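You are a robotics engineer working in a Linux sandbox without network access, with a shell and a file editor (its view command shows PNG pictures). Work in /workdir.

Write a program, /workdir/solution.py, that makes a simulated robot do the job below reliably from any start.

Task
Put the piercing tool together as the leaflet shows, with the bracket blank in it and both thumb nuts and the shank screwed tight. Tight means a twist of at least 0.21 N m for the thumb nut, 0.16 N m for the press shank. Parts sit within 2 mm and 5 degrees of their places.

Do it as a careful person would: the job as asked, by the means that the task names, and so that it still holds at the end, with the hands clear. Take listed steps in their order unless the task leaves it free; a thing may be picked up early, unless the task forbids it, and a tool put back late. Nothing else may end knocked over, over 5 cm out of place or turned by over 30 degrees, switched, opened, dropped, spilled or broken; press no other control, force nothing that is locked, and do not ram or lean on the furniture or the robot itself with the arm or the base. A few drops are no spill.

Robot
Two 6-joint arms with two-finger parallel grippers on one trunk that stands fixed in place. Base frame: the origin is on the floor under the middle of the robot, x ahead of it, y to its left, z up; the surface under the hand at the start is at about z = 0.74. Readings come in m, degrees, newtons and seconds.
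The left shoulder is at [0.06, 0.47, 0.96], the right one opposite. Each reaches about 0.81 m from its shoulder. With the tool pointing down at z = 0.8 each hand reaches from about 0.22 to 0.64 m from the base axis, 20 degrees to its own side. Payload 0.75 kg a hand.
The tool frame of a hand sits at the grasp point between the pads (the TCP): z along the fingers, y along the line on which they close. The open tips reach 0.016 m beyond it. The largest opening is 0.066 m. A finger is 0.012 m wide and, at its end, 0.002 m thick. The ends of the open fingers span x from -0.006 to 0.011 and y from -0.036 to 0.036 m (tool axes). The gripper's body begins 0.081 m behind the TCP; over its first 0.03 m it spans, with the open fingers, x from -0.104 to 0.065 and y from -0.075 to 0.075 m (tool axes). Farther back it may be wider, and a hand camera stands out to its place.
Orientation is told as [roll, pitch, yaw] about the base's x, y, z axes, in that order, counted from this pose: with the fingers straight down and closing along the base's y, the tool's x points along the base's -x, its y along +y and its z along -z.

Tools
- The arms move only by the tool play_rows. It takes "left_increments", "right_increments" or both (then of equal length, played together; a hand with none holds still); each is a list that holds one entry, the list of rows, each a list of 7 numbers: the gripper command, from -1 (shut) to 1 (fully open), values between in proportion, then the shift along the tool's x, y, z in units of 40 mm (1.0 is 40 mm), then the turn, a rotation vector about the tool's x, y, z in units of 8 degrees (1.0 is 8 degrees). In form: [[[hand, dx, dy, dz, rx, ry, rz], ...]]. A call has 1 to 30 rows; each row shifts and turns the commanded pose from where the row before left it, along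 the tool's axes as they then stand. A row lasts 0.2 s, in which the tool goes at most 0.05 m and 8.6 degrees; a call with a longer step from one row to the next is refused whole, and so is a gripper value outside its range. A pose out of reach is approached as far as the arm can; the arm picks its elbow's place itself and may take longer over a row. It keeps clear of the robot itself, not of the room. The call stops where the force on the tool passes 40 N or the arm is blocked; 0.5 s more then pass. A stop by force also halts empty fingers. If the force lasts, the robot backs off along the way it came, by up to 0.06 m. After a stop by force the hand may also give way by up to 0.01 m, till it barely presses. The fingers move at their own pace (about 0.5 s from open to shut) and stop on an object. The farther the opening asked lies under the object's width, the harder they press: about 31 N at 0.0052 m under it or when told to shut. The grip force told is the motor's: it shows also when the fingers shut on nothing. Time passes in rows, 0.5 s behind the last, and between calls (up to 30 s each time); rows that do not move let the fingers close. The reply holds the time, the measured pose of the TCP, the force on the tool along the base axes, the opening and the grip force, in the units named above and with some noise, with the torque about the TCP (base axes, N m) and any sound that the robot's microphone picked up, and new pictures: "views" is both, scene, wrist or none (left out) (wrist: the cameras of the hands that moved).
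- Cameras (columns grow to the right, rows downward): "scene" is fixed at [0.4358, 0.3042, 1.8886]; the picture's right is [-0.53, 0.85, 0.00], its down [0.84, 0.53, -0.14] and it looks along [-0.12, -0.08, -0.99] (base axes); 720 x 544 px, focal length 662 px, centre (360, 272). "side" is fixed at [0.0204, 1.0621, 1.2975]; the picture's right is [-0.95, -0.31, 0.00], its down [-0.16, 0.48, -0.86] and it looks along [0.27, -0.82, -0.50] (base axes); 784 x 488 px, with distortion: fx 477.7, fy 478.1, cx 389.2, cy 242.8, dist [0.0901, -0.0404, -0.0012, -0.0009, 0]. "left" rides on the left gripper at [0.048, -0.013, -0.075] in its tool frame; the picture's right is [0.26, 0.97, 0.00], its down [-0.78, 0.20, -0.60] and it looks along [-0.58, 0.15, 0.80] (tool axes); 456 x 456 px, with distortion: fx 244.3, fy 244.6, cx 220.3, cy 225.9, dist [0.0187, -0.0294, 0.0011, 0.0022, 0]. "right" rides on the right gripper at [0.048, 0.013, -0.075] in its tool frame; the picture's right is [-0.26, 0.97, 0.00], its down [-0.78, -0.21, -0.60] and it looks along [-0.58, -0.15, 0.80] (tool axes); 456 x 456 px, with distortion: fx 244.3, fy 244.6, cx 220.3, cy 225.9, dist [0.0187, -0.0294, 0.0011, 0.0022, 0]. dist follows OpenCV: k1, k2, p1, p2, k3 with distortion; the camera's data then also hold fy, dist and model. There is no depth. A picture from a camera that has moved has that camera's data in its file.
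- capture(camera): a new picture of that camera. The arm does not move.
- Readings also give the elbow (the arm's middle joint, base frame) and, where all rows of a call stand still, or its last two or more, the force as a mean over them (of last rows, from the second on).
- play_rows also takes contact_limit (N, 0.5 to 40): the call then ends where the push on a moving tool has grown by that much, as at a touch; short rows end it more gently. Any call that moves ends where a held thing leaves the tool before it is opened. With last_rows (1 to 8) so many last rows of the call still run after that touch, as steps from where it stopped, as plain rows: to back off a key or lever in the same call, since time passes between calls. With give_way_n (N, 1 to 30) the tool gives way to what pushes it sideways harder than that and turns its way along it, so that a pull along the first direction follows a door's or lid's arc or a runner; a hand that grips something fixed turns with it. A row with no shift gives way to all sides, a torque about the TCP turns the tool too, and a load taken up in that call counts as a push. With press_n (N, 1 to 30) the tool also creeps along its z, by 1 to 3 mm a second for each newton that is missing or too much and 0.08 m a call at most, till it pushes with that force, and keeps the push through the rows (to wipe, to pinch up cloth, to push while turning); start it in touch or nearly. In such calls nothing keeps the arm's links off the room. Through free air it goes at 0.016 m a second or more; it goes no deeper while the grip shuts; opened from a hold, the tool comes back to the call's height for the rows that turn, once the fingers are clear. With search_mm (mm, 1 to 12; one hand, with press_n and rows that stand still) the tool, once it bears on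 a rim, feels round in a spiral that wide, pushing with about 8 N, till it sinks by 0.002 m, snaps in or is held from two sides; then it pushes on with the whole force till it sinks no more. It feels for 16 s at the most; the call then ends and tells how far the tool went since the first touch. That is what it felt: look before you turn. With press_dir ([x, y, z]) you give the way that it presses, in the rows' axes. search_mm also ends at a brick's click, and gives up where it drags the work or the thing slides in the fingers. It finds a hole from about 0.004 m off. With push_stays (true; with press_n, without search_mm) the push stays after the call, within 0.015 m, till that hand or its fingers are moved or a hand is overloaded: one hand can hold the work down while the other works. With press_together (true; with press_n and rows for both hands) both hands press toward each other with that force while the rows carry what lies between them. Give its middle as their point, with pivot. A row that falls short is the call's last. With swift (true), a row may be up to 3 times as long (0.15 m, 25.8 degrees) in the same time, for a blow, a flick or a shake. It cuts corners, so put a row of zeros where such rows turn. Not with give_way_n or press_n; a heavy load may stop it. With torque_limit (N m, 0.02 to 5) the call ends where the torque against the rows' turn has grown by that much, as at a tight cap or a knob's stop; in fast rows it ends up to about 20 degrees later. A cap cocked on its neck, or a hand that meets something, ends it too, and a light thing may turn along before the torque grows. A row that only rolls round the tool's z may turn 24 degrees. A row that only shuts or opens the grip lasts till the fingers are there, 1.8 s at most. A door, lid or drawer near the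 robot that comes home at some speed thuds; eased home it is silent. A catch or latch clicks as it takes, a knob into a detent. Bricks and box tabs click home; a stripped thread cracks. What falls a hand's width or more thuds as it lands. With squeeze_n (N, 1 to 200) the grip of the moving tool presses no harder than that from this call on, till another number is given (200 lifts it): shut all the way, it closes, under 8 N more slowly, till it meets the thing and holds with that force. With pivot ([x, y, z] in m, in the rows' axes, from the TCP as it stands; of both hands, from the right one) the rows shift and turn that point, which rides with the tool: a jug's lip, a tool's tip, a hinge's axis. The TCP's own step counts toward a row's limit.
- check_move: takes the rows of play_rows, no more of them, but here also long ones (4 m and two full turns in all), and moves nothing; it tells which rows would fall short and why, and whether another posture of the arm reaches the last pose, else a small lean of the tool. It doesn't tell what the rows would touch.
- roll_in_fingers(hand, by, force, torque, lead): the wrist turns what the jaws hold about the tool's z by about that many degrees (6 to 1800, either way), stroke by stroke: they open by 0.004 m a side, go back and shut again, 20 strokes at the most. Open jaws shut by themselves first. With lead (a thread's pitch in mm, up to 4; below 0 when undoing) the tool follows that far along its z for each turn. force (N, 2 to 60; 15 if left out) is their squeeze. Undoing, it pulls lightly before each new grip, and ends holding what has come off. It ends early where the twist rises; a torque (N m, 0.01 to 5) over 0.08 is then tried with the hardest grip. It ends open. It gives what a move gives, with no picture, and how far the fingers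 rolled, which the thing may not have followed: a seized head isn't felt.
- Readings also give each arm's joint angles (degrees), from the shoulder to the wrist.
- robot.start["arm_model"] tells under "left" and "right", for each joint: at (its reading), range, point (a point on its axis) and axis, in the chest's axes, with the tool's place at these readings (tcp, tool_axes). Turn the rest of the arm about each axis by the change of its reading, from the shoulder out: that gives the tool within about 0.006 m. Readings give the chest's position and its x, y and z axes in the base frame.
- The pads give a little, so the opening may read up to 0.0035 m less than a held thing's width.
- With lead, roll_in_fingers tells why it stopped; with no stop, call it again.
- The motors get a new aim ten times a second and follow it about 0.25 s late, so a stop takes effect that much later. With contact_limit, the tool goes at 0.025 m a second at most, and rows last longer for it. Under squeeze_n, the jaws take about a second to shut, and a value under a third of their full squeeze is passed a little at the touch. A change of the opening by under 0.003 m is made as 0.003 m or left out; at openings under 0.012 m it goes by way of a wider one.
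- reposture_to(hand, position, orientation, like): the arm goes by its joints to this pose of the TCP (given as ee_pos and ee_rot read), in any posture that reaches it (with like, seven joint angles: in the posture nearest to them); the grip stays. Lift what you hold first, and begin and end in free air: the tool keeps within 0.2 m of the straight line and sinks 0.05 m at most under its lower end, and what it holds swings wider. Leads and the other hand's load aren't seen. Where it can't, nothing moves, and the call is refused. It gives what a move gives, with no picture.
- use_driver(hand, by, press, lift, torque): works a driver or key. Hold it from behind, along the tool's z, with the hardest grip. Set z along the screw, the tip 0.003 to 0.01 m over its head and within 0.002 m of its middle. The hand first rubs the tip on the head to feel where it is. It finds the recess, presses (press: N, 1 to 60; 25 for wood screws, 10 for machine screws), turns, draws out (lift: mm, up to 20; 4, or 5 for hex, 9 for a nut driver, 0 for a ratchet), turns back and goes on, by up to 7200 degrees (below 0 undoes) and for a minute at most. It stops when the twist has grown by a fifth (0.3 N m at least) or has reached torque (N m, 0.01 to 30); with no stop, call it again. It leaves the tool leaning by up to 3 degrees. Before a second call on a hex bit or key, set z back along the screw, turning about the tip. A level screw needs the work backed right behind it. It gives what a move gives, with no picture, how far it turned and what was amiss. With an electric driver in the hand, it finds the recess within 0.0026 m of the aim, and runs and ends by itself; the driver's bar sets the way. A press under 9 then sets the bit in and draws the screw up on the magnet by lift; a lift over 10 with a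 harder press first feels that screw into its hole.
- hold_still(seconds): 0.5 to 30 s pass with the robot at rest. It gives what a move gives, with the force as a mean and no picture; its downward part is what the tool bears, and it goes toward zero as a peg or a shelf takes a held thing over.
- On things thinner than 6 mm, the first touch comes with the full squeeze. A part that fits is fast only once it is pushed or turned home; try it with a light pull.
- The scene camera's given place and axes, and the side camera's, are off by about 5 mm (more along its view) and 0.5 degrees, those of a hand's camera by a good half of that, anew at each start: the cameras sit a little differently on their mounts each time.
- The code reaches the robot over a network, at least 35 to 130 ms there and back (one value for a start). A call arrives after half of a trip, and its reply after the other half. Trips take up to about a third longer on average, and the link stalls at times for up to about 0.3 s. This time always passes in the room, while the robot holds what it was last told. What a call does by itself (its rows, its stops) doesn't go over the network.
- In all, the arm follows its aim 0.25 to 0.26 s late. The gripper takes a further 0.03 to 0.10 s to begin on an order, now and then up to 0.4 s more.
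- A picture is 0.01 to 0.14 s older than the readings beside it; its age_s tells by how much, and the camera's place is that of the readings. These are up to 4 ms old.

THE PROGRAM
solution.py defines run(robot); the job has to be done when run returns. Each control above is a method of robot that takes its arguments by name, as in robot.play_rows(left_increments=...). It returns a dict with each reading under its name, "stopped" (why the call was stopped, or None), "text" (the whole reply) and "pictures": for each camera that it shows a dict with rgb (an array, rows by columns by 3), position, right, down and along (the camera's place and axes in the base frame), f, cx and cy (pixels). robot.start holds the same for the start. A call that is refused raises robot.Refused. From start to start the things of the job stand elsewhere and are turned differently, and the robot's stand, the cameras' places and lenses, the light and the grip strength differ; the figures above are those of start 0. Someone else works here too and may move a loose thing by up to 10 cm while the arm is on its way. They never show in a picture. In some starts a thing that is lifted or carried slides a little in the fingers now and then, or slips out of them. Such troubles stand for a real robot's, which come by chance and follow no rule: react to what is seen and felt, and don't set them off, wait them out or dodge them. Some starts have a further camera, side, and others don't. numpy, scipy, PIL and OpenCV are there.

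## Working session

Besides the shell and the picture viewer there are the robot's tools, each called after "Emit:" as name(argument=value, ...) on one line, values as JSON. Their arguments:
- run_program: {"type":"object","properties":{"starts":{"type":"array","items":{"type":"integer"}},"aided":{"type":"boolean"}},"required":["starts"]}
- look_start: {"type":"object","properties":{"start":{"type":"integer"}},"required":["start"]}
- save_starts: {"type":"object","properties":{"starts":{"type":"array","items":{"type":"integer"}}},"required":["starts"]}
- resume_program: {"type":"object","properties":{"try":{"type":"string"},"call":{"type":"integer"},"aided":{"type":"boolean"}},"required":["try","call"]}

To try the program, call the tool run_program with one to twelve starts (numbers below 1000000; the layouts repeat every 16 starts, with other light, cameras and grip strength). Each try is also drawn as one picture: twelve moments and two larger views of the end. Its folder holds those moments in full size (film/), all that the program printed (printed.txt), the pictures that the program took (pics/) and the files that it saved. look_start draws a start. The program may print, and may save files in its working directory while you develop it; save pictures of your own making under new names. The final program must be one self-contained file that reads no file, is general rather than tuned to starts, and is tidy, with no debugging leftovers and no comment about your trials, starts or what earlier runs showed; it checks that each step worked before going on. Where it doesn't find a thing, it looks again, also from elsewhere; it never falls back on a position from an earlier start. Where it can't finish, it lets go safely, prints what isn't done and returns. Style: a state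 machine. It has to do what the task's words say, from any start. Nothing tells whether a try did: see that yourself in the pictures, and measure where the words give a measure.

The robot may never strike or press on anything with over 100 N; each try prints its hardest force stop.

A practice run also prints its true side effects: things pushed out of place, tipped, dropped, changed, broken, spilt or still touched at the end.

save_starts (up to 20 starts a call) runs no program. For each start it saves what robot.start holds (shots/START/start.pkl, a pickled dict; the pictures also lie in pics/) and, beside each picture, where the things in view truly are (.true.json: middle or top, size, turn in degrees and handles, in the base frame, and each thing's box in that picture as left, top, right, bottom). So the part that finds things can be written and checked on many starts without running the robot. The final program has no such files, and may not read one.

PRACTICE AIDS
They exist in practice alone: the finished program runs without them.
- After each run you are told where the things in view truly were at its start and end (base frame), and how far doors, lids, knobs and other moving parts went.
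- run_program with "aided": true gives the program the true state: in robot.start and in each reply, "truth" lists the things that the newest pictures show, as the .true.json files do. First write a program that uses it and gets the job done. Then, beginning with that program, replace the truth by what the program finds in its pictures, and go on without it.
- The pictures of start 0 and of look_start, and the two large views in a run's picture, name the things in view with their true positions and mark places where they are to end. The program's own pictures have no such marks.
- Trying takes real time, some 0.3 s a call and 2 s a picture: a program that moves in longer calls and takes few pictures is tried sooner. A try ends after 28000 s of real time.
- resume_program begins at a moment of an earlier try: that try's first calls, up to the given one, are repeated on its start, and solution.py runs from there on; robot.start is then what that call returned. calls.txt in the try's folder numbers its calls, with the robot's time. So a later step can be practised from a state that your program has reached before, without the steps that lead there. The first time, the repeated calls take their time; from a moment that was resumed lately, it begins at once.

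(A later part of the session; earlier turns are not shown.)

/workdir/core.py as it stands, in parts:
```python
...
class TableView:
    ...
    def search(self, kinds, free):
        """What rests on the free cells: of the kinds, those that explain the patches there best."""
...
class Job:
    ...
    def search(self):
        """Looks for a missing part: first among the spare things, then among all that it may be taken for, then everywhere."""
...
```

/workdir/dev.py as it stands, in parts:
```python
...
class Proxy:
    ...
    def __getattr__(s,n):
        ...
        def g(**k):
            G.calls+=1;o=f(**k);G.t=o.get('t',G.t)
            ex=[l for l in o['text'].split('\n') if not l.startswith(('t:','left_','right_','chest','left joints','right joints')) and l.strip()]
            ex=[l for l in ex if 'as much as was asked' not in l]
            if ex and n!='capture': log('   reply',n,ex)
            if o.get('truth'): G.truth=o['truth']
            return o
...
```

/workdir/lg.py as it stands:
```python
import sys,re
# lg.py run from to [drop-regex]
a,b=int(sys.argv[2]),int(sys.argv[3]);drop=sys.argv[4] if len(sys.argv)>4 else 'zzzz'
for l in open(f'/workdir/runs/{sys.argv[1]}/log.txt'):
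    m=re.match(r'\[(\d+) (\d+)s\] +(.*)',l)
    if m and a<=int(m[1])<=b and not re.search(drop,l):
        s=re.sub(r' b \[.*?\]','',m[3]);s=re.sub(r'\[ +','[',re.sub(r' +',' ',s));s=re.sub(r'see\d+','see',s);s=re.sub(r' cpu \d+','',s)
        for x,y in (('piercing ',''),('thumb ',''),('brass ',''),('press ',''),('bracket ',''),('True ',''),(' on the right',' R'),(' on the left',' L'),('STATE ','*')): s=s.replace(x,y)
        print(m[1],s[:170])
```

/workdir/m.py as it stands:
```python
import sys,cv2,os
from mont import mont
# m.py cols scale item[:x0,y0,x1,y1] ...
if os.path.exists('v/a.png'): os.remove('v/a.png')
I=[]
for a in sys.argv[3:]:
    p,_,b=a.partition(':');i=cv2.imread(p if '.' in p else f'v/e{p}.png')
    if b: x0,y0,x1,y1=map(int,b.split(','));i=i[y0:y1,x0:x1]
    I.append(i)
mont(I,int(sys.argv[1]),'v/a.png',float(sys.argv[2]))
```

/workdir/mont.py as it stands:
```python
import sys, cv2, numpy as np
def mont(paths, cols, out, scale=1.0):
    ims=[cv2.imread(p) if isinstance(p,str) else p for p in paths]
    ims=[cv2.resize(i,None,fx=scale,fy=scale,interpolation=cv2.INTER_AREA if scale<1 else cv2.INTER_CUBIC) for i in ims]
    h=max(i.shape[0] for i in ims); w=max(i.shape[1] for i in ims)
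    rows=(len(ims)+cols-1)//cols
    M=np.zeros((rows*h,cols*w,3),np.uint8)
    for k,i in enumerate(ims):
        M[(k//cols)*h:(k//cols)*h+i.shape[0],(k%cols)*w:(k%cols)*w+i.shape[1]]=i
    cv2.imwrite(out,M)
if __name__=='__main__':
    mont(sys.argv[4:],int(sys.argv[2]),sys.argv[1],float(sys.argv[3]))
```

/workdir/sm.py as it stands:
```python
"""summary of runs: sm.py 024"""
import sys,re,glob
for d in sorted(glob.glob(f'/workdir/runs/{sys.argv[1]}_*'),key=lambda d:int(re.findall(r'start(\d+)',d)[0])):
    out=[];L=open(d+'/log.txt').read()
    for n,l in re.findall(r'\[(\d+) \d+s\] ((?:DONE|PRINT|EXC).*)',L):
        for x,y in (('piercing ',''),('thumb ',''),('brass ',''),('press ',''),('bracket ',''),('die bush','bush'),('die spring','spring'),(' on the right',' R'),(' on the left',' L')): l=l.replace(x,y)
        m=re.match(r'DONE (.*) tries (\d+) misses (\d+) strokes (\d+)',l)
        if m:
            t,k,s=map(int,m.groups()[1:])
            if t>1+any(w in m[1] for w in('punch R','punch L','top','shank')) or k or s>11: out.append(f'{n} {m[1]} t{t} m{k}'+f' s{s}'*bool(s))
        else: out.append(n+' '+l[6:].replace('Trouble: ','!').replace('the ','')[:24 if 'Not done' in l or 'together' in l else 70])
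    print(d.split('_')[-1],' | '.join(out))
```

Emit:
run_program(starts=[32,50,44,46,21,22,24,25])

```text
start 32: the program ran to its end; ended at 1866 s after 1291 calls; force stops 0; side effects: none; picture: runs/032_start32/film.png
truly, at the start (base frame, m): die plate middle [0.279, 0.358, 0.759], turned -97.0 degrees; bracket blank middle [0.284, 0.63, 0.75], turned 57.0 degrees; punch plate middle [0.507, 0.517, 0.745], turned 135.0 degrees; top plate middle [0.487, -0.025, 0.753], turned 98.0 degrees; die bush middle [0.469, 0.119, 0.747], turned 13.0 degrees; brass spacer middle [0.205, 0.263, 0.75], turned -64.0 degrees; die spring middle [0.226, 0.194, 0.759], turned -12.0 degrees; piercing punch middle [0.392, -0.214, 0.745], turned -134.0 degrees; die bush middle [0.378, 0.321, 0.747], turned 148.0 degrees; brass spacer middle [0.458, 0.28, 0.75], turned 44.0 degrees; die spring middle [0.215, 0.401, 0.759], turned -71.0 degrees; piercing punch middle [0.327, -0.165, 0.745], turned 175.0 degrees; thumb nut middle [0.301, -0.044, 0.747], turned 138.0 degrees; thumb nut middle [0.294, -0.249, 0.747], turned -115.0 degrees; press shank middle [0.284, 0.074, 0.753], turned 13.0 degrees; leaflet middle [0.613, 0.202, 0.883], turned -89.0 degrees
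truly, at the end (base frame, m): die plate middle [0.386, 0.154, 0.777], turned 90.0 degrees; bracket blank middle [0.385, 0.155, 0.782], turned -90.0 degrees; punch plate middle [0.386, 0.154, 0.821], turned 90.0 degrees; top plate middle [0.385, 0.155, 0.839], turned 90.0 degrees; die bush middle [0.386, 0.113, 0.765], turned -130.0 degrees; brass spacer middle [0.386, 0.239, 0.768], turned 115.0 degrees; die spring middle [0.386, 0.071, 0.797], turned -13.0 degrees; piercing punch middle [0.386, 0.113, 0.812], turned 115.0 degrees; die bush middle [0.385, 0.196, 0.765], turned -81.0 degrees; brass spacer middle [0.386, 0.071, 0.768], turned 179.0 degrees; die spring middle [0.385, 0.239, 0.797], turned -69.0 degrees; piercing punch middle [0.385, 0.196, 0.812], turned 96.0 degrees; thumb nut middle [0.385, 0.071, 0.848], turned 153.0 degrees; thumb nut middle [0.385, 0.239, 0.848], turned -168.0 degrees; press shank middle [0.385, 0.155, 0.863], turned -11.0 degrees
[1291] The piercing tool is together, with the nuts and the shank tight.
end report ALL calls 1291 t 1866 cpu 89

start 50: the program ran to its end; ended at 2966 s after 1932 calls; force stops 0; side effects: none; picture: runs/032_start50/film.png
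truly, at the start (base frame, m): die plate middle [0.396, 0.257, 0.759], turned -103.0 degrees; bracket blank middle [0.517, 0.355, 0.75], turned -88.0 degrees; punch plate middle [0.704, 0.329, 0.745], turned 135.0 degrees; top plate middle [0.598, -0.356, 0.753], turned -25.0 degrees; die bush middle [0.616, -0.102, 0.747], turned 147.0 degrees; brass spacer middle [0.362, 0.002, 0.75], turned 46.0 degrees; die spring middle [0.525, 0.209, 0.759], turned -124.0 degrees; piercing punch middle [0.412, 0.052, 0.745], turned 74.0 degrees; die bush middle [0.352, 0.078, 0.747], turned -61.0 degrees; brass spacer middle [0.633, 0.214, 0.75], turned 27.0 degrees; die spring middle [0.618, 0.116, 0.759], turned -122.0 degrees; piercing punch middle [0.392, -0.176, 0.745], turned 103.0 degrees; thumb nut middle [0.444, -0.29, 0.747], turned -12.0 degrees; thumb nut middle [0.45, 0.121, 0.747], turned -177.0 degrees; press shank middle [0.396, -0.094, 0.753], turned 56.0 degrees
truly, at the end (base frame, m): die plate middle [0.536, 0.005, 0.777], turned 90.0 degrees; bracket blank middle [0.536, 0.004, 0.782], turned -90.0 degrees; punch plate middle [0.536, 0.004, 0.821], turned 90.0 degrees; top plate middle [0.535, 0.005, 0.839], turned 90.0 degrees; die bush middle [0.535, 0.046, 0.765], turned -62.0 degrees; brass spacer middle [0.535, -0.079, 0.768], turned 82.0 degrees; die spring middle [0.535, -0.079, 0.797], turned 84.0 degrees; piercing punch middle [0.536, 0.046, 0.812], turned 81.0 degrees; die bush middle [0.536, -0.036, 0.765], turned 5.0 degrees; brass spacer middle [0.536, 0.089, 0.768], turned 12.0 degrees; die spring middle [0.536, 0.089, 0.797], turned -66.0 degrees; piercing punch middle [0.535, -0.037, 0.812], turned 99.0 degrees; thumb nut middle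 [0.535, -0.079, 0.848], turned -14.0 degrees; thumb nut middle [0.535, 0.089, 0.848], turned -172.0 degrees; press shank middle [0.535, 0.005, 0.863], turned 104.0 degrees
[213] Trouble: the die bush has turned in the fingers
[275] Trouble: the die bush has turned in the fingers
[1932] The piercing tool is together, with the nuts and the shank tight.
end report ALL calls 1932 t 2966 cpu 115

start 44: the program ran to its end; ended at 1041 s after 562 calls; force stops 1, the hardest at 45 N; side effects: none; picture: runs/032_start44/film.png
truly, at the start (base frame, m): die plate middle [0.249, 0.217, 0.759], turned -47.0 degrees; bracket blank middle [0.247, 0.405, 0.75], turned 86.0 degrees; punch plate middle [0.546, 0.506, 0.745], turned 91.0 degrees; top plate middle [0.566, -0.219, 0.753], turned 40.0 degrees; die bush middle [0.311, 0.389, 0.747], turned -44.0 degrees; brass spacer middle [0.444, 0.56, 0.75], turned 101.0 degrees; die spring middle [0.459, 0.427, 0.759], turned 16.0 degrees; piercing punch middle [0.276, -0.125, 0.745], turned -115.0 degrees; die bush middle [0.214, 0.601, 0.747], turned 149.0 degrees; brass spacer middle [0.394, 0.406, 0.75], turned -11.0 degrees; die spring middle [0.362, 0.333, 0.759], turned 165.0 degrees; piercing punch middle [0.416, -0.055, 0.745], turned 159.0 degrees; thumb nut middle [0.425, -0.237, 0.747], turned 107.0 degrees; thumb nut middle [0.317, -0.052, 0.747], turned 27.0 degrees; press shank middle [0.306, -0.183, 0.753], turned 77.0 degrees; leaflet middle [0.586, 0.119, 0.883], turned -80.0 degrees
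truly, at the end (base frame, m): die plate middle [0.386, 0.154, 0.777], turned 90.0 degrees; bracket blank middle [0.386, 0.154, 0.782], turned -90.0 degrees; punch plate middle [0.385, 0.154, 0.821], turned -90.0 degrees; top plate middle [0.566, -0.219, 0.753], turned 40.0 degrees; die bush middle [0.385, 0.114, 0.765], turned -115.0 degrees; die spring middle [0.386, 0.239, 0.797], turned 67.0 degrees; piercing punch middle [0.385, 0.113, 0.812], turned 112.0 degrees; die bush middle [0.386, 0.196, 0.765], turned 67.0 degrees; brass spacer middle [0.385, 0.238, 0.768], turned -175.0 degrees; die spring middle [0.385, 0.071, 0.797], turned 24.0 degrees; piercing punch middle [0.416, -0.055, 0.745], turned 159.0 degrees; thumb nut middle [0.425, -0.237, 0.747], turned 107.0 degrees; thumb nut middle [0.317, -0.052, 0.747], turned 27.0 degrees; press shank middle [0.304, -0.181, 0.753], turned 167.0 degrees
[511] Trouble: stopped in row 3 (right hand): the force on the tool passed its limit at 45 N (the readings are from 
[562] Not done: piercing punch on the left, top plate, thumb nut on the right, thumb nut on the left, press shank
end report piercing punch on the left calls 562 t 1041 cpu 73

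start 46: the program ran to its end; ended at 1955 s after 1333 calls; force stops 0; side effects: none; picture: runs/032_start46/film.png
truly, at the start (base frame, m): die plate middle [0.29, 0.267, 0.759], turned -67.0 degrees; bracket blank middle [0.302, 0.414, 0.75], turned -30.0 degrees; punch plate middle [0.541, 0.346, 0.745], turned 78.0 degrees; top plate middle [0.62, -0.348, 0.753], turned 70.0 degrees; die bush middle [0.51, -0.026, 0.747], turned -164.0 degrees; brass spacer middle [0.518, 0.092, 0.75], turned -130.0 degrees; die spring middle [0.408, 0.166, 0.759], turned -165.0 degrees; piercing punch middle [0.474, -0.357, 0.745], turned -103.0 degrees; die bush middle [0.265, -0.011, 0.747], turned 38.0 degrees; brass spacer middle [0.45, 0.348, 0.75], turned -52.0 degrees; die spring middle [0.624, 0.269, 0.759], turned -129.0 degrees; piercing punch middle [0.338, -0.011, 0.745], turned 150.0 degrees; thumb nut middle [0.519, -0.138, 0.747], turned 17.0 degrees; thumb nut middle [0.321, -0.201, 0.747], turned -164.0 degrees; press shank middle [0.255, -0.132, 0.753], turned -140.0 degrees; leaflet middle [0.666, -0.015, 0.883], turned -92.0 degrees
truly, at the end (base frame, m): die plate middle [0.436, 0.004, 0.777], turned 90.0 degrees; bracket blank middle [0.435, 0.005, 0.782], turned -90.0 degrees; punch plate middle [0.435, 0.005, 0.821], turned -90.0 degrees; top plate middle [0.435, 0.005, 0.839], turned 90.0 degrees; die bush middle [0.435, 0.046, 0.765], turned 172.0 degrees; brass spacer middle [0.435, -0.079, 0.768], turned -69.0 degrees; die spring middle [0.436, 0.089, 0.797], turned -46.0 degrees; piercing punch middle [0.436, -0.036, 0.812], turned 81.0 degrees; die bush middle [0.436, -0.037, 0.765], turned -51.0 degrees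; brass spacer middle [0.436, 0.089, 0.768], turned 127.0 degrees; die spring middle [0.436, -0.079, 0.797], turned -67.0 degrees; piercing punch middle [0.435, 0.047, 0.812], turned 81.0 degrees; thumb nut middle [0.435, -0.079, 0.848], turned -47.0 degrees; thumb nut middle [0.435, 0.089, 0.848], turned 148.0 degrees; press shank middle [0.435, 0.005, 0.863], turned 15.0 degrees
[1333] The piercing tool is together, with the nuts and the shank tight.
end report ALL calls 1333 t 1955 cpu 82

start 21: the program ran to its end; ended at 2085 s after 1462 calls; force stops 0; side effects: none; picture: runs/032_start21/film.png
truly, at the start (base frame, m): die plate middle [0.394, 0.415, 0.759], turned -179.0 degrees; bracket blank middle [0.449, 0.646, 0.75], turned -106.0 degrees; punch plate middle [0.587, 0.437, 0.745], turned -91.0 degrees; top plate middle [0.579, -0.225, 0.753], turned 102.0 degrees; die bush middle [0.306, 0.199, 0.747], turned 28.0 degrees; brass spacer middle [0.575, 0.232, 0.75], turned -73.0 degrees; die spring middle [0.402, 0.251, 0.759], turned 43.0 degrees; piercing punch middle [0.577, 0.139, 0.745], turned -141.0 degrees; die bush middle [0.457, 0.315, 0.747], turned -17.0 degrees; brass spacer middle [0.495, 0.411, 0.75], turned 127.0 degrees; die spring middle [0.511, 0.345, 0.759], turned -114.0 degrees; piercing punch middle [0.374, 0.032, 0.745], turned 17.0 degrees; thumb nut middle [0.378, -0.128, 0.747], turned 144.0 degrees; thumb nut middle [0.485, -0.255, 0.747], turned -152.0 degrees; press shank middle [0.408, -0.287, 0.753], turned 12.0 degrees; leaflet middle [0.714, 0.155, 0.883], turned -90.0 degrees
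truly, at the end (base frame, m): die plate middle [0.486, 0.154, 0.777], turned -90.0 degrees; bracket blank middle [0.486, 0.155, 0.782], turned -89.0 degrees; punch plate middle [0.486, 0.155, 0.821], turned 90.0 degrees; top plate middle [0.486, 0.154, 0.839], turned 90.0 degrees; die bush middle [0.486, 0.195, 0.765], turned 116.0 degrees; brass spacer middle [0.485, 0.238, 0.768], turned 65.0 degrees; die spring middle [0.486, 0.238, 0.797], turned 44.0 degrees; piercing punch middle [0.485, 0.113, 0.812], turned 99.0 degrees; die bush middle [0.485, 0.113, 0.765], turned -169.0 degrees; brass spacer middle [0.485, 0.07, 0.768], turned -144.0 degrees; die spring middle [0.485, 0.07, 0.797], turned 142.0 degrees; piercing punch middle [0.486, 0.196, 0.812], turned 115.0 degrees; thumb nut middle [0.485, 0.071, 0.848], turned -135.0 degrees; thumb nut middle [0.485, 0.239, 0.848], turned -151.0 degrees; press shank middle [0.486, 0.154, 0.863], turned 0.0 degrees
[149] Trouble: stopped in row 10 (left hand): the held thing left the tool; the commanded pose is now the measured o
[656] Trouble: the fingers miss the thumb nut
[932] Trouble: stopped in row 3 (left hand): the held thing left the tool; the commanded pose is now the measured on
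[1462] The piercing tool is together, with the nuts and the shank tight.
end report ALL calls 1462 t 2085 cpu 102

start 22: the program ran to its end; ended at 1818 s after 1288 calls; force stops 0; side effects: none; picture: runs/032_start22/film.png
truly, at the start (base frame, m): die plate middle [0.286, 0.175, 0.759], turned -45.0 degrees; bracket blank middle [0.483, 0.333, 0.75], turned 89.0 degrees; punch plate middle [0.455, 0.558, 0.745], turned -10.0 degrees; top plate middle [0.48, -0.355, 0.753], turned -175.0 degrees; die bush middle [0.511, -0.025, 0.747], turned 35.0 degrees; brass spacer middle [0.365, -0.055, 0.75], turned -121.0 degrees; die spring middle [0.417, 0.372, 0.759], turned 73.0 degrees; piercing punch middle [0.46, -0.248, 0.745], turned 165.0 degrees; die bush middle [0.245, 0.326, 0.747], turned 29.0 degrees; brass spacer middle [0.392, 0.325, 0.75], turned 115.0 degrees; die spring middle [0.325, 0.422, 0.759], turned 108.0 degrees; piercing punch middle [0.342, 0.07, 0.745], turned -7.0 degrees; thumb nut middle [0.345, -0.134, 0.747], turned -30.0 degrees; thumb nut middle [0.298, -0.047, 0.747], turned 126.0 degrees; press shank middle [0.602, -0.179, 0.753], turned -157.0 degrees
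truly, at the end (base frame, m): die plate middle [0.436, 0.104, 0.777], turned 90.0 degrees; bracket blank middle [0.436, 0.104, 0.782], turned -90.0 degrees; punch plate middle [0.436, 0.105, 0.821], turned 90.0 degrees; top plate middle [0.436, 0.104, 0.839], turned -90.0 degrees; die bush middle [0.436, 0.145, 0.765], turned 34.0 degrees; brass spacer middle [0.436, 0.189, 0.768], turned -22.0 degrees; die spring middle [0.435, 0.02, 0.797], turned -2.0 degrees; die bush middle [0.435, 0.063, 0.765], turned -77.0 degrees; brass spacer middle [0.435, 0.021, 0.768], turned 23.0 degrees; die spring middle [0.435, 0.188, 0.797], turned -68.0 degrees; piercing punch middle [0.435, 0.146, 0.812], turned 114.0 degrees; thumb nut middle [0.435, 0.189, 0.848], turned 57.0 degrees; thumb nut middle [0.435, 0.021, 0.848], turned 137.0 degrees; press shank middle [0.436, 0.104, 0.863], turned 21.0 degrees
[799] Trouble: stopped in row 6 (right hand): the held thing left the tool; the commanded pose is now the measured o
[1288] The piercing tool is together, with the nuts and the shank tight.
end report ALL calls 1288 t 1818 cpu 82

start 24: the program ran to its end; ended at 1905 s after 1422 calls; force stops 0; side effects: none; picture: runs/032_start24/film.png
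truly, at the start (base frame, m): die plate middle [0.289, 0.289, 0.759], turned 82.0 degrees; bracket blank middle [0.366, 0.445, 0.75], turned 168.0 degrees; punch plate middle [0.514, 0.378, 0.745], turned -75.0 degrees; top plate middle [0.617, -0.261, 0.753], turned 31.0 degrees; die bush middle [0.527, 0.248, 0.747], turned -102.0 degrees; brass spacer middle [0.259, 0.147, 0.75], turned -173.0 degrees; die spring middle [0.247, 0.454, 0.759], turned -144.0 degrees; piercing punch middle [0.49, 0.056, 0.745], turned 162.0 degrees; die bush middle [0.546, 0.023, 0.747], turned 97.0 degrees; brass spacer middle [0.375, 0.279, 0.75], turned -105.0 degrees; die spring middle [0.624, 0.444, 0.759], turned 118.0 degrees; piercing punch middle [0.293, 0.077, 0.745], turned -57.0 degrees; thumb nut middle [0.545, 0.15, 0.747], turned 170.0 degrees; thumb nut middle [0.416, -0.356, 0.747], turned -58.0 degrees; press shank middle [0.412, -0.255, 0.753], turned -47.0 degrees; leaflet middle [0.665, 0.129, 0.883], turned -92.0 degrees
truly, at the end (base frame, m): die plate middle [0.435, 0.104, 0.777], turned 90.0 degrees; bracket blank middle [0.435, 0.105, 0.782], turned -90.0 degrees; punch plate middle [0.435, 0.104, 0.821], turned 90.0 degrees; top plate middle [0.435, 0.104, 0.839], turned 90.0 degrees; die bush middle [0.436, 0.063, 0.765], turned 97.0 degrees; brass spacer middle [0.436, 0.189, 0.768], turned 25.0 degrees; die spring middle [0.435, 0.189, 0.797], turned 21.0 degrees; piercing punch middle [0.435, 0.145, 0.812], turned 82.0 degrees; die bush middle [0.435, 0.145, 0.765], turned 64.0 degrees; brass spacer middle [0.435, 0.02, 0.768], turned 52.0 degrees; die spring middle [0.435, 0.021, 0.797], turned -137.0 degrees; piercing punch middle [0.435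, 0.064, 0.812], turned 81.0 degrees; thumb nut middle [0.435, 0.021, 0.848], turned -145.0 degrees; thumb nut middle [0.435, 0.189, 0.848], turned -63.0 degrees; press shank middle [0.435, 0.104, 0.863], turned -14.0 degrees
[600] Trouble: the piercing punch has turned in the fingers
[1422] The piercing tool is together, with the nuts and the shank tight.
end report ALL calls 1422 t 1905 cpu 91

start 25: the program ran to its end; ended at 1980 s after 1312 calls; force stops 0; side effects: none; picture: runs/032_start25/film.png
truly, at the start (base frame, m): die plate middle [0.267, -0.016, 0.759], turned -94.0 degrees; bracket blank middle [0.375, 0.532, 0.75], turned -13.0 degrees; punch plate middle [0.457, 0.372, 0.745], turned -163.0 degrees; top plate middle [0.497, -0.042, 0.753], turned -103.0 degrees; die bush middle [0.387, -0.04, 0.747], turned -1.0 degrees; brass spacer middle [0.344, -0.057, 0.75], turned 93.0 degrees; die spring middle [0.424, 0.282, 0.759], turned 134.0 degrees; piercing punch middle [0.587, -0.169, 0.745], turned -74.0 degrees; die bush middle [0.463, 0.458, 0.747], turned -76.0 degrees; brass spacer middle [0.302, 0.23, 0.75], turned 16.0 degrees; die spring middle [0.509, 0.258, 0.759], turned 116.0 degrees; piercing punch middle [0.323, 0.126, 0.745], turned -166.0 degrees; thumb nut middle [0.438, -0.21, 0.747], turned -170.0 degrees; thumb nut middle [0.332, -0.187, 0.747], turned -101.0 degrees; press shank middle [0.685, -0.217, 0.753], turned -66.0 degrees; leaflet middle [0.664, 0.105, 0.883], turned -90.0 degrees
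truly, at the end (base frame, m): die plate middle [0.435, 0.105, 0.777], turned 90.0 degrees; bracket blank middle [0.435, 0.106, 0.782], turned -90.0 degrees; punch plate middle [0.436, 0.104, 0.821], turned -90.0 degrees; top plate middle [0.435, 0.104, 0.839], turned 90.0 degrees; die bush middle [0.435, 0.146, 0.765], turned -77.0 degrees; brass spacer middle [0.435, 0.021, 0.768], turned 97.0 degrees; die spring middle [0.435, 0.02, 0.797], turned -62.0 degrees; piercing punch middle [0.436, 0.145, 0.812], turned 112.0 degrees; die bush middle [0.436, 0.063, 0.765], turned -169.0 degrees; brass spacer middle [0.435, 0.189, 0.768], turned -114.0 degrees; die spring middle [0.436, 0.189, 0.797], turned -111.0 degrees; piercing punch middle [0.436, 0.064, 0.812], turned 81.0 degrees; thumb nut middle [0.435, 0.189, 0.848], turned 133.0 degrees; thumb nut middle [0.435, 0.021, 0.848], turned -20.0 degrees; press shank middle [0.435, 0.104, 0.863], turned -18.0 degrees
[1312] The piercing tool is together, with the nuts and the shank tight.
end report ALL calls 1312 t 1980 cpu 82
```

```bash
cd /workdir && python sm.py 032; python lg.py 032_start44 485 562 | cut -c1-190 | head -120
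```

```text
start21 149 !stopped in row 10 (left hand): held thing left tool; commanded pose i | 183 blank t3 m0 | 656 !fingers miss nut | 932 !stopped in row 3 (left hand): held thing left tool; commanded pose is | 980 nut R t5 m0 s17 | 1207 nut L t2 m0 s9 | 1461 shank t3 m0 s9 | 1462 The tool is together, wi
start22 170 bush L t2 m0 | 799 !stopped in row 6 (right hand): held thing left tool; commanded pose i | 1038 nut L t3 m1 s9 | 1287 shank t3 m0 s9 | 1288 The tool is together, wi
start24 85 die plate t2 m0 | 224 bush L t1 m4 | 600 !punch has turned in fingers | 655 punch L t3 m0 | 1183 nut L t2 m0 s9 | 1422 The tool is together, wi
start25 79 die plate t2 m0 | 833 nut R t2 m0 s15 | 1061 nut L t2 m0 s9 | 1311 shank t3 m0 s9 | 1312 The tool is together, wi
start32 108 die plate t2 m0 | 190 bush L t1 m1 | 1040 nut L t2 m1 s9 | 1290 shank t3 m0 s9 | 1291 The tool is together, wi
start44 511 !stopped in row 3 (right hand): force on tool passed its limit at 45 N | 562 Not done: punch L, top p
start46 168 bush L t2 m0 | 1047 nut L t2 m0 s9 | 1331 shank t2 m0 s17 | 1333 The tool is together, wi
start50 124 die plate t1 m1 | 213 !bush has turned in fingers | 275 !bush has turned in fingers | 371 bush R t5 m3 | 444 bush L t2 m0 | 664 spring R t2 m0 | 1194 nut R t1 m0 s19 | 1491 nut L t1 m0 s19 | 1930 shank t3 m0 s30 | 1932 The tool is together, wi
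485 move r 736.1 off [2.1 2.6 -2.2 0.4 -0.3 -0.3] F [0.3 -3.8 2.1] 
486 move l 476.5 off [0.8 1.1 -1.8 0.7 0.4 0. ] F [1.6 -1.1 1. ] 
487 survey487 0.2s + - 
488 move l 477.3 off [2.3 -0.8 1.1 0.5 0.2 0.2] F [1. 0.1 -2.6] 
489 move r 613.9 off [0.9 -0.7 0.4 -0.1 0.1 -0. ] F [-5.3 -1.6 0.2] 
490 survey490 0.2s + - 
491 move r 393.9 off [3. -1.2 0.5 0.1 -0.1 0.4] F [-3.2 -4.9 0.3] 
492 see base 0.79 n548 d2.5 [0.2 0.4 -1.1 -0.2 0.5 -0. ]
492 survey492 0.4s + - 
493 move r 218.1 off [1.3 0.1 0.1 -0.1 -0. -0.5] F [-3.4 -1.1 0.1] 
494 survey494 0.1s + - 
494 *choose punch L
495 move r 667.2 off [2.8 3.1 -3.2 0.1 0.1 -0. ] F [0.2 -3.5 1.9] 
496 survey496 0.2s + - 
496 *search punch L
497 move r 594.8 off [3.9 -1.2 -0.6 0.1 0.1 -0.1] F [-3.7 -2.9 -0.8] 
498 survey498 0.4s + block(384,-72,90) nut(425,-238) punch/(314,-185,-104) die bush/(417,-44,52) - 
498 *choose punch L
499 move r 601.1 off [1.2 2.9 -2.2 0.3 0.1 -0.1] F [1.4 -2.5 2.1] 
500 survey500 0.2s + nut(318,-57) - 
500 plan punch/(314,-185,-104) right lean -50 cost 15.7 stop None
500 *pick punch L
501 grip r 66.0 -> 65.4 0.1 
502 move r 612.2 off [4.6 0.7 0.6 0.2 -0.6 0.3] F [0.3 0.5 0.8] 
503 see punch 0.34 n250 d1.0 [1.6 0.4 0.2 0.2 -0.1 -6.1]
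503 see wooden block 0.87 n111 d0.5 [1.3 -0.2 -0.1 0. 0.2 -0.2]
504 grip r 23.0 -> 22.5 0.0 
505 move r 25.4 off [7.1 1.4 5.2 0.8 -0.9 -0.5] F [-0.9 -5.7 14.2] 
506 move r 8.8 off [3.9 2.2 4.6 1. -0.5 -0.1] F [-2.8 -4.7 15.7] 
507 move r 6.4 off [-0. 3.2 3.4 1. -0.3 -0.1] F [-3.9 -7.7 24.2] 
508 move r 4.6 off [-0.2 3.3 3.3 1. -0.1 0.1] F [-6.9 -7.6 24.4] 
509 move r 4.8 off [-0.3 3.5 3.4 0.7 -0.3 0.3] F [-6.8 -4.7 24.4] 
510 move r 4.8 off [-0.7 3.7 3.2 0.7 -0.3 0.6] F [-6.9 -4.4 26.4] 
511 reply play_rows ['stops so far: 1, the hardest at 45 N', 'stopped in row 3 (right hand): the force on the tool passed its limit at 45 N (the readings are from after the s
511 move r 9.3 off [0.7 4.2 9.1 1.1 -0.7 0.7] F [-2.2 -1.2 4.4] stopped in row 3 (
511 PRINT Trouble: stopped in row 3 (right hand): the force on the tool passed its limit at 45 N (the readings are from after the stop); the commanded pose is now the measure
511 *recover punch L
512 reply play_rows ['stops so far: 1, the hardest at 45 N']
513 reply play_rows ['stops so far: 1, the hardest at 45 N']
514 reply play_rows ['stops so far: 1, the hardest at 45 N']
514 grip r 23.0 -> 22.8 0.9 
515 reply play_rows ['stops so far: 1, the hardest at 45 N']
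515 move r 20.1 off [4.2 4.6 9.1 1.7 -1.2 -0.2] F [0.4 0.7 -1.6] 
515 *choose punch L
516 reply play_rows ['stops so far: 1, the hardest at 45 N']
516 move r 623.1 off [-3.3 -2. -16.8 2.4 -1. -1. ] F [0.4 -0.2 -2.3] 
517 reply reposture_to ['stops so far: 1, the hardest at 45 N']
518 survey518 0.2s + - 
518 plan punch/(313,-184,-110) right lean 90 cost 16.8 stop (1, array([457., -90., 90.]))
518 *pick punch L
519 reply play_rows ['stops so far: 1, the hardest at 45 N']
519 grip r 66.0 -> 65.7 0.1 
520 reply play_rows ['stops so far: 1, the hardest at 45 N']
520 move r 627.9 off [-1.7 -0.9 0.4 -0.1 0.3 -0.2] F [-1.5 -2.4 1.4] 
521 reply play_rows ['stops so far: 1, the hardest at 45 N']
521 see base 0.81 n812 d1.6 [-1.1 0.9 0.8 0.2 0.1 -0. ]
521 see punch False 0.33 n230 d0.8 [2.8 2. 0.1 0. -0. -0.7]
521 survey521 0.3s + shank/(307,-183,-101) - 
521 *choose punch L
522 reply play_rows ['stops so far: 1, the hardest at 45 N']
522 move r 623.2 off [-0.5 -1.3 -0.3 0. 0. 0.4] F [0.7 -2.9 1.1] 
523 survey523 0.2s + - 
523 *search punch L
524 reply play_rows ['stops so far: 1, the hardest at 45 N']
524 move r 614.7 off [-0.8 -0.1 1.1 -0. 0.1 0.1] F [-4. -2.6 -0.8] 
525 reply play_rows ['stops so far: 1, the hardest at 45 N']
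525 survey525 0.4s + block(384,-73,90) nut(424,-238) die bush(418,-43) - 
526 reply play_rows ['stops so far: 1, the hardest at 45 N']
526 move r 612.9 off [0.6 -0.7 -0.2 -0.2 0.2 -0.3] F [1.7 -3.5 1.4] 
527 reply play_rows ['stops so far: 1, the hardest at 45 N']
527 move l 434.9 off [-0.9 -2. -2.1 0.1 0.5 0.3] F [-0.4 0.8 0.8] 
528 reply play_rows ['stops so far: 1, the hardest at 45 N']
528 survey528 0.2s + - 
529 reply play_rows ['stops so far: 1, the hardest at 45 N']
529 move l 434.7 off [0.8 -0.8 1. -0.1 0.2 -0.7] F [0.6 0.2 -1.5] 
530 reply play_rows ['stops so far: 1, the hardest at 45 N']
531 reply play_rows ['stops so far: 1, the hardest at 45 N']
531 move r 741.4 off [-1.4 -1. 0.5 0. 0.1 0.2] F [-3. -5.2 -1.1] 
532 reply play_rows ['stops so far: 1, the hardest at 45 N']
532 see base 0.82 n400 d1.4 [0.1 -0.4 0.6 0.2 0.2 -0.1]
532 survey532 0.4s + shank/(304,-184,-95) nut(320,-54) - 
533 reply play_rows ['stops so far: 1, the hardest at 45 N']
534 reply play_rows ['stops so far: 1, the hardest at 45 N']
534 move r 740.2 off [-0.1 -1.5 0.6 0.1 -0.1 -0.5] F [0.3 -3. 1.4] 
535 reply play_rows ['stops so far: 1, the hardest at 45 N']
535 move l 464.8 off [1.7 -0.3 -0.8 -0. 0.2 0.4] F [1.3 0.6 1.2] 
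536 reply play_rows ['stops so far: 1, the hardest at 45 N']
536 see base 0.91 n118 d1.1 [-0.5 0. 0. -0.1 0.2 0.1]
536 survey536 0.1s + - 
537 reply play_rows ['stops so far: 1, the hardest at 45 N']
537 move l 407.6 off [0.3 0.6 1.3 -0. -0.3 0.4] F [-5.6 -2.1 -0.7] 
538 reply play_rows ['stops so far: 1, the hardest at 45 N']
538 survey538 0.1s + - 
539 reply play_rows ['stops so far: 1, the hardest at 45 N']
539 move l 504.7 off [0.3 -1.9 -0.4 0. 0.1 -0.5] F [-0.3 3.4 0.8] 
540 reply play_rows ['stops so far: 1, the hardest at 45 N']
540 move r 448.0 off [0.1 -1.6 0.8 -0.1 0.1 0.5] F [1.1 -0.9 2.4] 
541 reply play_rows ['stops so far: 1, the hardest at 45 N']
541 survey541 0.3s + - 
542 reply play_rows ['stops so far: 1, the hardest at 45 N']
542 move r 444.7 off [0. -0.5 -0.8 -0.2 0.2 -0.4] F [0.4 0.1 -1.9] 
543 reply play_rows ['stops so far: 1, the hardest at 45 N']
543 move l 235.6 off [-0.2 -0.6 -1.5 -0.1 0.4 0.6] F [-0.5 -0.6 1.7] 
544 reply play_rows ['stops so far: 1, the hardest at 45 N']
544 survey544 0.2s + - 
545 reply play_rows ['stops so far: 1, the hardest at 45 N']
545 move l 237.8 off [-0.4 -0.8 0.9 0.3 -0. -0.3] F [0.2 0.3 -2.1] 
546 reply play_rows ['stops so far: 1, the hardest at 45 N']
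546 move r 577.2 off [0.3 0.5 0.5 0.1 0.3 0.3] F [-5.4 -1.3 0.6] 
547 reply play_rows ['stops so far: 1, the hardest at 45 N']
547 survey547 0.1s + - 
548 reply play_rows ['stops so far: 1, the hardest at 45 N']
548 move r 577.7 off [0.4 -0.9 -0.8 0. 0.1 -0.1] F [0.9 -3. 1.8] 
549 reply play_rows ['stops so far: 1, the hardest at 45 N']
549 move l 683.5 off [1.5 -0.8 -0.5 -0.1 0.3 -0.1] F [-3.5 1.8 -0.3] 
550 reply play_rows ['stops so far: 1, the hardest at 45 N']
550 survey550 0.2s + - 
551 reply play_rows ['stops so far: 1, the hardest at 45 N']
551 move l 125.8 off [1.6 0.9 0.8 -0.2 -0.4 0.4] F [-4.5 2.8 -0.9] 
552 reply play_rows ['stops so far: 1, the hardest at 45 N']
```

```bash
cd /workdir && sed -i "s/if 'as much as was asked' not in l\]/if 'as much as was asked' not in l and 'stops so far' not in l]/" dev.py && grep -E "survey|plan|STATE (search|take_stock|pick)" runs/032_start44/log.txt | grep -E "punch|\(4[0-9][0-9],-[0-9][0-9]|shank|search|take_stock" | cut -c1-260 | head -40; python m.py 2 0.5 runs/032_start44/w/o498.jpg runs/032_start44/w/o503.jpg runs/032_start44/w/o525.jpg runs/032_start44/w/o500.jpg
```

```text
[6 15s]    survey6 4.8s + leaflet(591,140,-80) base(387,157,-90) punch plate(555,518,91) die plate(260,236,131) blank(260,422,85) nut(326,-26) die spring(372,351) die spring(470,442) spacer(405,421) spacer(455,570) die bush(317,-141) punch/(287,-97,157) die bu
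[23 79s] STATE take_stock die plate cpu 8
[25 86s]    survey25 2.2s + punch plate(548,503,91) die plate(251,212,133) blank(250,403,85) block(387,-68,88) nut(318,-57) die spring(364,333) die spring(462,426) spacer(396,402) spacer(447,557) punch/(278,-130,154) punch/(415,-63,71) die bush(313,387) die bu
[27 95s]    survey27 0.6s + top plate(568,-221,41) nut(428,-238) - 
[29 102s]    survey29 0.5s + shank/(308,-182,66) - 
[36 123s]    survey36 0.7s + punch/(167,265,-92) punch/(167,328,-89) - 
[352 601s]    plan punch plate(545,506,91) left lean 3 cost 0.4 stop None
[352 601s] STATE pick punch plate cpu 43
[389 663s]    plan punch/(278,-130,154) right lean 80 cost 16.1 stop (1, array([ 457., -178.,  300.]))
[389 663s]    plan punch/(415,-63,71) None
[389 663s]    plan punch/(167,265,-92) None
[389 663s]    plan punch/(167,328,-89) None
[389 663s] STATE pick piercing punch on the right cpu 47
[415 706s]    plan punch/(458,-177,-60) right lean -44 cost 12.0 stop None
[415 706s]    plan punch/(415,-63,71) None
[415 706s]    plan punch/(167,265,-92) None
[415 706s]    plan punch/(167,328,-89) None
[415 706s] STATE pick piercing punch on the right cpu 49
[462 768s]    plan punch/(415,-63,71) None
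[462 768s]    plan punch/(167,265,-92) None
[462 768s]    plan punch/(167,328,-89) None
[462 768s] STATE search piercing punch on the left cpu 52
[481 824s] STATE search piercing punch on the left cpu 56
[483 832s]    survey483 0.8s + block(386,-71,90) shank/(307,-183,-104) nut(426,-238) nut(319,-54) - 
[496 872s] STATE search piercing punch on the left cpu 59
[498 878s]    survey498 0.4s + block(384,-72,90) nut(425,-238) punch/(314,-185,-104) die bush/(417,-44,52) - 
[500 884s]    plan punch/(314,-185,-104) right lean -50 cost 15.7 stop None
[500 884s] STATE pick piercing punch on the left cpu 61
[518 911s]    plan punch/(313,-184,-110) right lean 90 cost 16.8 stop (1, array([457., -90.,  90.]))
[518 911s] STATE pick piercing punch on the left cpu 64
[521 921s]    survey521 0.3s + shank/(307,-183,-101) - 
[523 927s] STATE search piercing punch on the left cpu 65
[525 934s]    survey525 0.4s + block(384,-73,90) nut(424,-238) die bush(418,-43) - 
[532 957s]    survey532 0.4s + shank/(304,-184,-95) nut(320,-54) - 
[562 1041s] STATE search piercing punch on the left cpu 73
```

View /workdir/v/a.png

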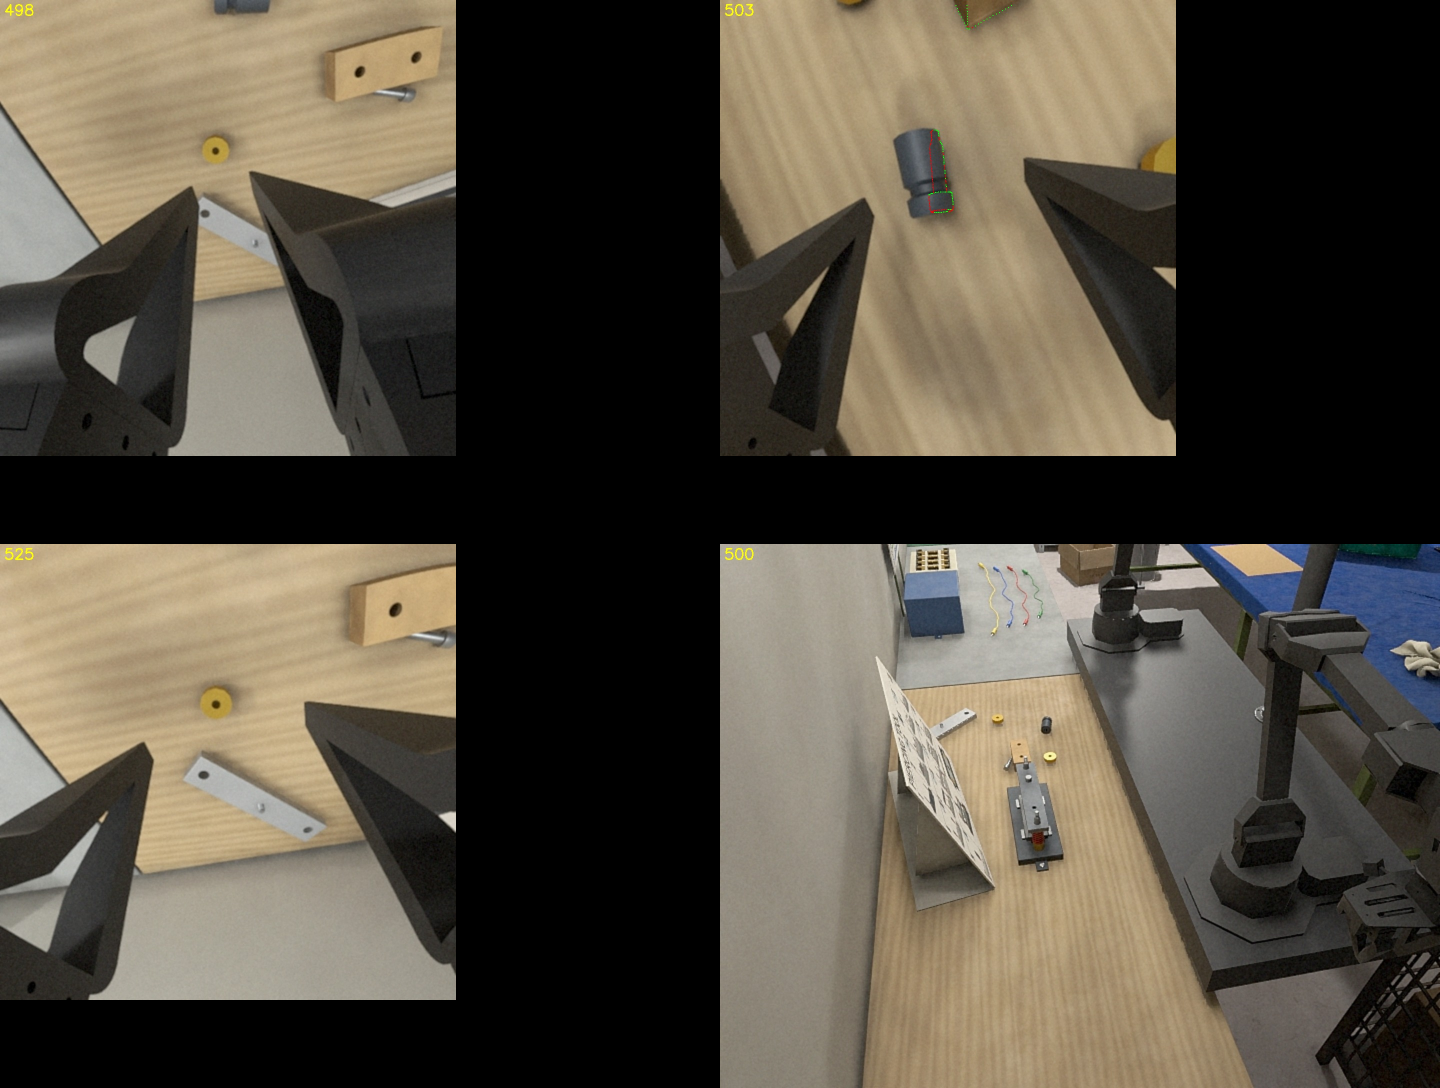

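```bash
cd /workdir && python lg.py 032_start21 636 700 'move|see (base|die|punch|top)' | cut -c1-170 | head -48; echo ......; python lg.py 032_start21 890 985 'move|see (base|die|punch|top)|roll|mean' | cut -c1-170 | head -50; python - <<'EOF'
import glob,re,collections
import numpy as np
D=collections.defaultdict(list)
for f in sorted(glob.glob('/workdir/runs/0[23]*_start*/log.txt')):
    L=open(f).read().split('\n')
    for i,l in enumerate(L):
        if 'STATE pick' in l:
            S=[x for x in L[i+1:i+12] if ' see' in x and ' base ' not in x]
            if S:
                m=re.search(r'see\d+ (.*?) (True|False) ([\d.]+)',S[0]);D[m.group(1)].append(float(m.group(3)))
for k,v in D.items(): print(k,len(v),np.sort(v)[:9],'med',np.median(v))
EOF
```

```text
637 see base 0.78 n993 d0.7 [0. 0.2 0. -0. 0.1 0. ]
637 see top plate 0.90 n999 d1.2 [0.1 -0. -0.1 -0. -0.1 -0. ]
637 see punch plate 0.90 n603 d1.8 [0.2 -0.8 0. 0. -0. -0.1]
637 see die plate 0.52 n1053 d4.8 [-0.5 -0. 1.3 0.1 0.2 -0.1]
637 see nut 0.83 n318 d0.1 [0. -0. -0.1 0. -0.1 -0. ]
637 *insert nut R
640 see nut 0.85 n317 d0.4 [0.3 -0. -0.4 -0.1 0.3 0. ]
640 *start_thread nut R
644 roll 120 -> 120 tw 0.08 o 26.7 [8.4 -0.3 7.4] 
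650 *turn nut R
651 roll 10 -> 130 tw 0.16 o 26.5 [7.5 0.1 8.5] 
652 mean 0.16
653 grip l 38.4 -> 38.5 0.0 
653 *regrip nut R
655 roll -90 -> 40 tw -0.03 o 38.5 [5.9 1.6 9.8] 
656 see base 0.84 n392 d0.6 [-0.1 -0.2 -0.5 -0. 0. 0. ]
656 see top plate 0.97 n855 d2.1 [0.4 -0.5 -0.3 0. -0.3 -0.1]
656 see punch plate 0.94 n514 d0.7 [0.3 0.2 -0. -0. -0. 0. ]
656 see die plate 0.51 n273 d2.5 [-1.1 0.2 0.1 -0. -0. 0. ]
656 PRINT Trouble: the fingers miss the nut
656 *recover nut R
659 *check nut R
661 see base 0.80 n1199 d1.2 [-0.2 -0.2 0.5 -0.1 0.1 0. ]
661 see top plate 0.92 n951 d1.5 [-0.4 0.2 -0.3 0. 0.1 -0. ]
661 see punch plate 0.81 n605 d0.7 [-0.2 -0.2 -0. 0. -0. -0. ]
661 see die plate 0.77 n586 d2.8 [0.9 -0.1 0.5 0. 0.1 0.1]
661 see nut 0.82 n357 d0.7 [-0.2 0. 3.1 0.2 -0.3 0. ]
663 see base 0.99 n237 d0.6 [-0.1 0. 0.1 0.1 0.1 -0.1]
663 see top plate 0.90 n286 d1.8 [-0.1 -0.3 -0.5 0.1 -0. -0.2]
663 see nut 0.90 n354 d0.6 [0. 0.1 0.8 -0.3 0. 2.8]
665 see base 0.87 n894 d1.0 [0.5 -0.2 0.2 0. -0.2 -0.1]
665 see top plate 0.89 n698 d1.6 [-0.1 0.5 -0.1 -0.1 0. 0.3]
665 see punch plate 0.71 n323 d1.5 [0.7 -0. 0. -0. 0. 0.1]
665 see nut 0.85 n334 d0.2 [-0. 0.2 -0.8 0.4 0.6 1. ]
665 *return_to_screw nut R
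666 grip l 38.4 -> 38.5 0.0 
669 see base 0.80 n717 d0.7 [-0.3 -0.2 -0.1 -0.1 0.1 0. ]
669 see top plate 0.93 n959 d1.4 [0.1 -0.1 0.1 -0. -0.2 0. ]
669 see punch plate 0.90 n606 d1.7 [-0.4 -0.6 -0.1 0. -0. -0. ]
669 see die plate 0.51 n1139 d1.3 [0.2 0.1 0.3 0.1 -0.1 0.1]
674 *regrip nut R
676 roll 40 -> 40 tw 0.02 o 38.5 [-1.5 2. 0.2] 
677 see base 0.83 n452 d0.6 [-0. -0.2 -0.5 -0. 0. -0. ]
677 see top plate 0.93 n864 d1.7 [0.4 -0.4 0.1 0.1 -0.1 -0.2]
677 see punch plate 0.96 n595 d1.2 [0. 0.5 -0.2 0. -0. 0. ]
677 see die plate 0.53 n754 d0.8 [0. 0. 0.2 0. -0.1 -0.1]
680 grip l 0.0 -> 28.8 33.2 
681 *turn nut R
......
890 *turn nut R
900 grip l 38.4 -> 38.0 0.1 
900 *regrip nut R
903 see base 0.77 n1266 d1.4 [0.1 -0.2 -0.2 0.1 -0.3 -0. ]
903 see top plate 0.85 n585 d1.6 [0. -0.1 0.3 -0.1 0.1 -0. ]
903 see punch plate 0.81 n530 d0.7 [-0. -0.1 -0.1 0.1 0. 0. ]
903 see die plate 0.53 n582 d0.9 [-0. -0. 0.2 0. 0. 0. ]
906 grip l 0.0 -> 28.8 32.9 
907 *turn nut R
917 grip l 38.4 -> 38.0 0.1 
917 *regrip nut R
920 see base 0.78 n1252 d1.4 [0.3 -0.1 -0.4 0.1 -0.3 -0. ]
920 see top plate 0.84 n594 d1.4 [0.1 0. 0. -0.1 0.1 0. ]
920 see punch plate 0.80 n535 d0.7 [0. -0.1 -0.1 0.1 0. 0. ]
920 see die plate 0.65 n482 d0.8 [0. -0. 0.2 0. 0. 0. ]
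923 grip l 0.0 -> 28.8 33.4 
924 *turn nut R
932 reply play_rows ['stopped in row 3 (left hand): the held thing left the tool; the commanded pose is now the measured one']
932 PRINT Trouble: stopped in row 3 (left hand): the held thing left the tool; the commanded pose is now the measured one
932 *recover nut R
934 grip l 34.4 -> 34.0 0.1 
936 *check nut R
938 see base 0.75 n1170 d1.3 [-0.3 -0.5 0.2 -0.1 0.2 0. ]
938 see top plate 0.94 n943 d1.6 [-0.2 -0.3 -0.3 0.1 -0. -0.1]
938 see punch plate 0.92 n550 d1.2 [-0.2 -0.3 -0. 0. -0. -0.2]
938 see die plate 0.72 n572 d1.5 [0.3 0.3 0.2 -0.1 0.1 -0.1]
938 see nut 0.83 n347 d3.7 JUMP [0.2 0.1 -7.4 0.4 -0.5 0. ]
938 *return_to_screw nut R
939 grip l 38.4 -> 38.0 0.0 
941 see base 0.81 n798 d0.6 [0.2 0. -0.2 -0.1 -0. -0. ]
941 see top plate 0.94 n930 d2.2 [-0.1 -0.2 0. 0.1 -0.2 0. ]
941 see punch plate 0.90 n599 d1.3 [0. -0.6 -0. -0. -0. 0. ]
941 see die plate 0.51 n1107 d1.7 [-0.2 0.3 0.3 0.1 -0.1 0. ]
948 *regrip nut R
951 see base 0.86 n498 d0.5 [0.1 0.1 0. 0. 0.1 0.1]
951 see top plate 0.93 n828 d2.8 [0.4 -0.3 -0.4 0.1 -0.2 -0.2]
951 see punch plate 0.96 n593 d0.5 [0. 0.1 -0.1 0. -0. 0.1]
951 see die plate 0.50 n651 d0.6 [-0.1 0.1 0.1 -0. -0.1 0. ]
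956 grip l 0.0 -> 29.0 32.6 
957 *turn nut R
963 grip l 38.4 -> 38.0 0.0 
963 *regrip nut R
966 see base 0.88 n512 d0.5 [0.1 0. 0. 0. 0.1 0. ]
966 see top plate 0.91 n812 d2.7 [0.2 -0.2 -0.5 0.1 -0.2 -0.1]
966 see punch plate 0.97 n596 d0.4 [0.1 0. -0.1 0. -0. 0. ]
966 see die plate 0.53 n718 d1.1 [0.1 0.1 0. -0. -0.1 -0. ]
970 grip l 0.0 -> 29.0 33.1 
971 *turn nut R
977 grip l 38.4 -> 38.0 0.0 
978 *check nut R
die plate 25 [0.06 0.09 0.66 0.74 0.79 0.8  0.8  0.81 0.81] med 0.82
die bush 52 [0.02 0.66 0.71 0.73 0.76 0.78 0.8  0.81 0.82] med 0.87
bracket blank 14 [0.8  0.85 0.85 0.85 0.86 0.86 0.86 0.87 0.87] med 0.865
brass spacer 26 [0.8  0.8  0.83 0.84 0.85 0.85 0.85 0.85 0.86] med 0.9
die spring 29 [0.24 0.78 0.78 0.79 0.81 0.81 0.83 0.84 0.85] med 0.88
punch plate 13 [0.88 0.89 0.9  0.91 0.91 0.92 0.92 0.92 0.93] med 0.92
piercing punch 43 [0.33 0.34 0.34 0.41 0.42 0.43 0.43 0.45 0.45] med 0.65
top plate 19 [0.79 0.92 0.92 0.94 0.94 0.94 0.94 0.95 0.95] med 0.95
thumb nut 34 [0.51 0.65 0.65 0.72 0.75 0.76 0.77 0.78 0.78] med 0.82
press shank 36 [0.21 0.28 0.31 0.31 0.31 0.34 0.65 0.68 0.7 ] med 0.805
```

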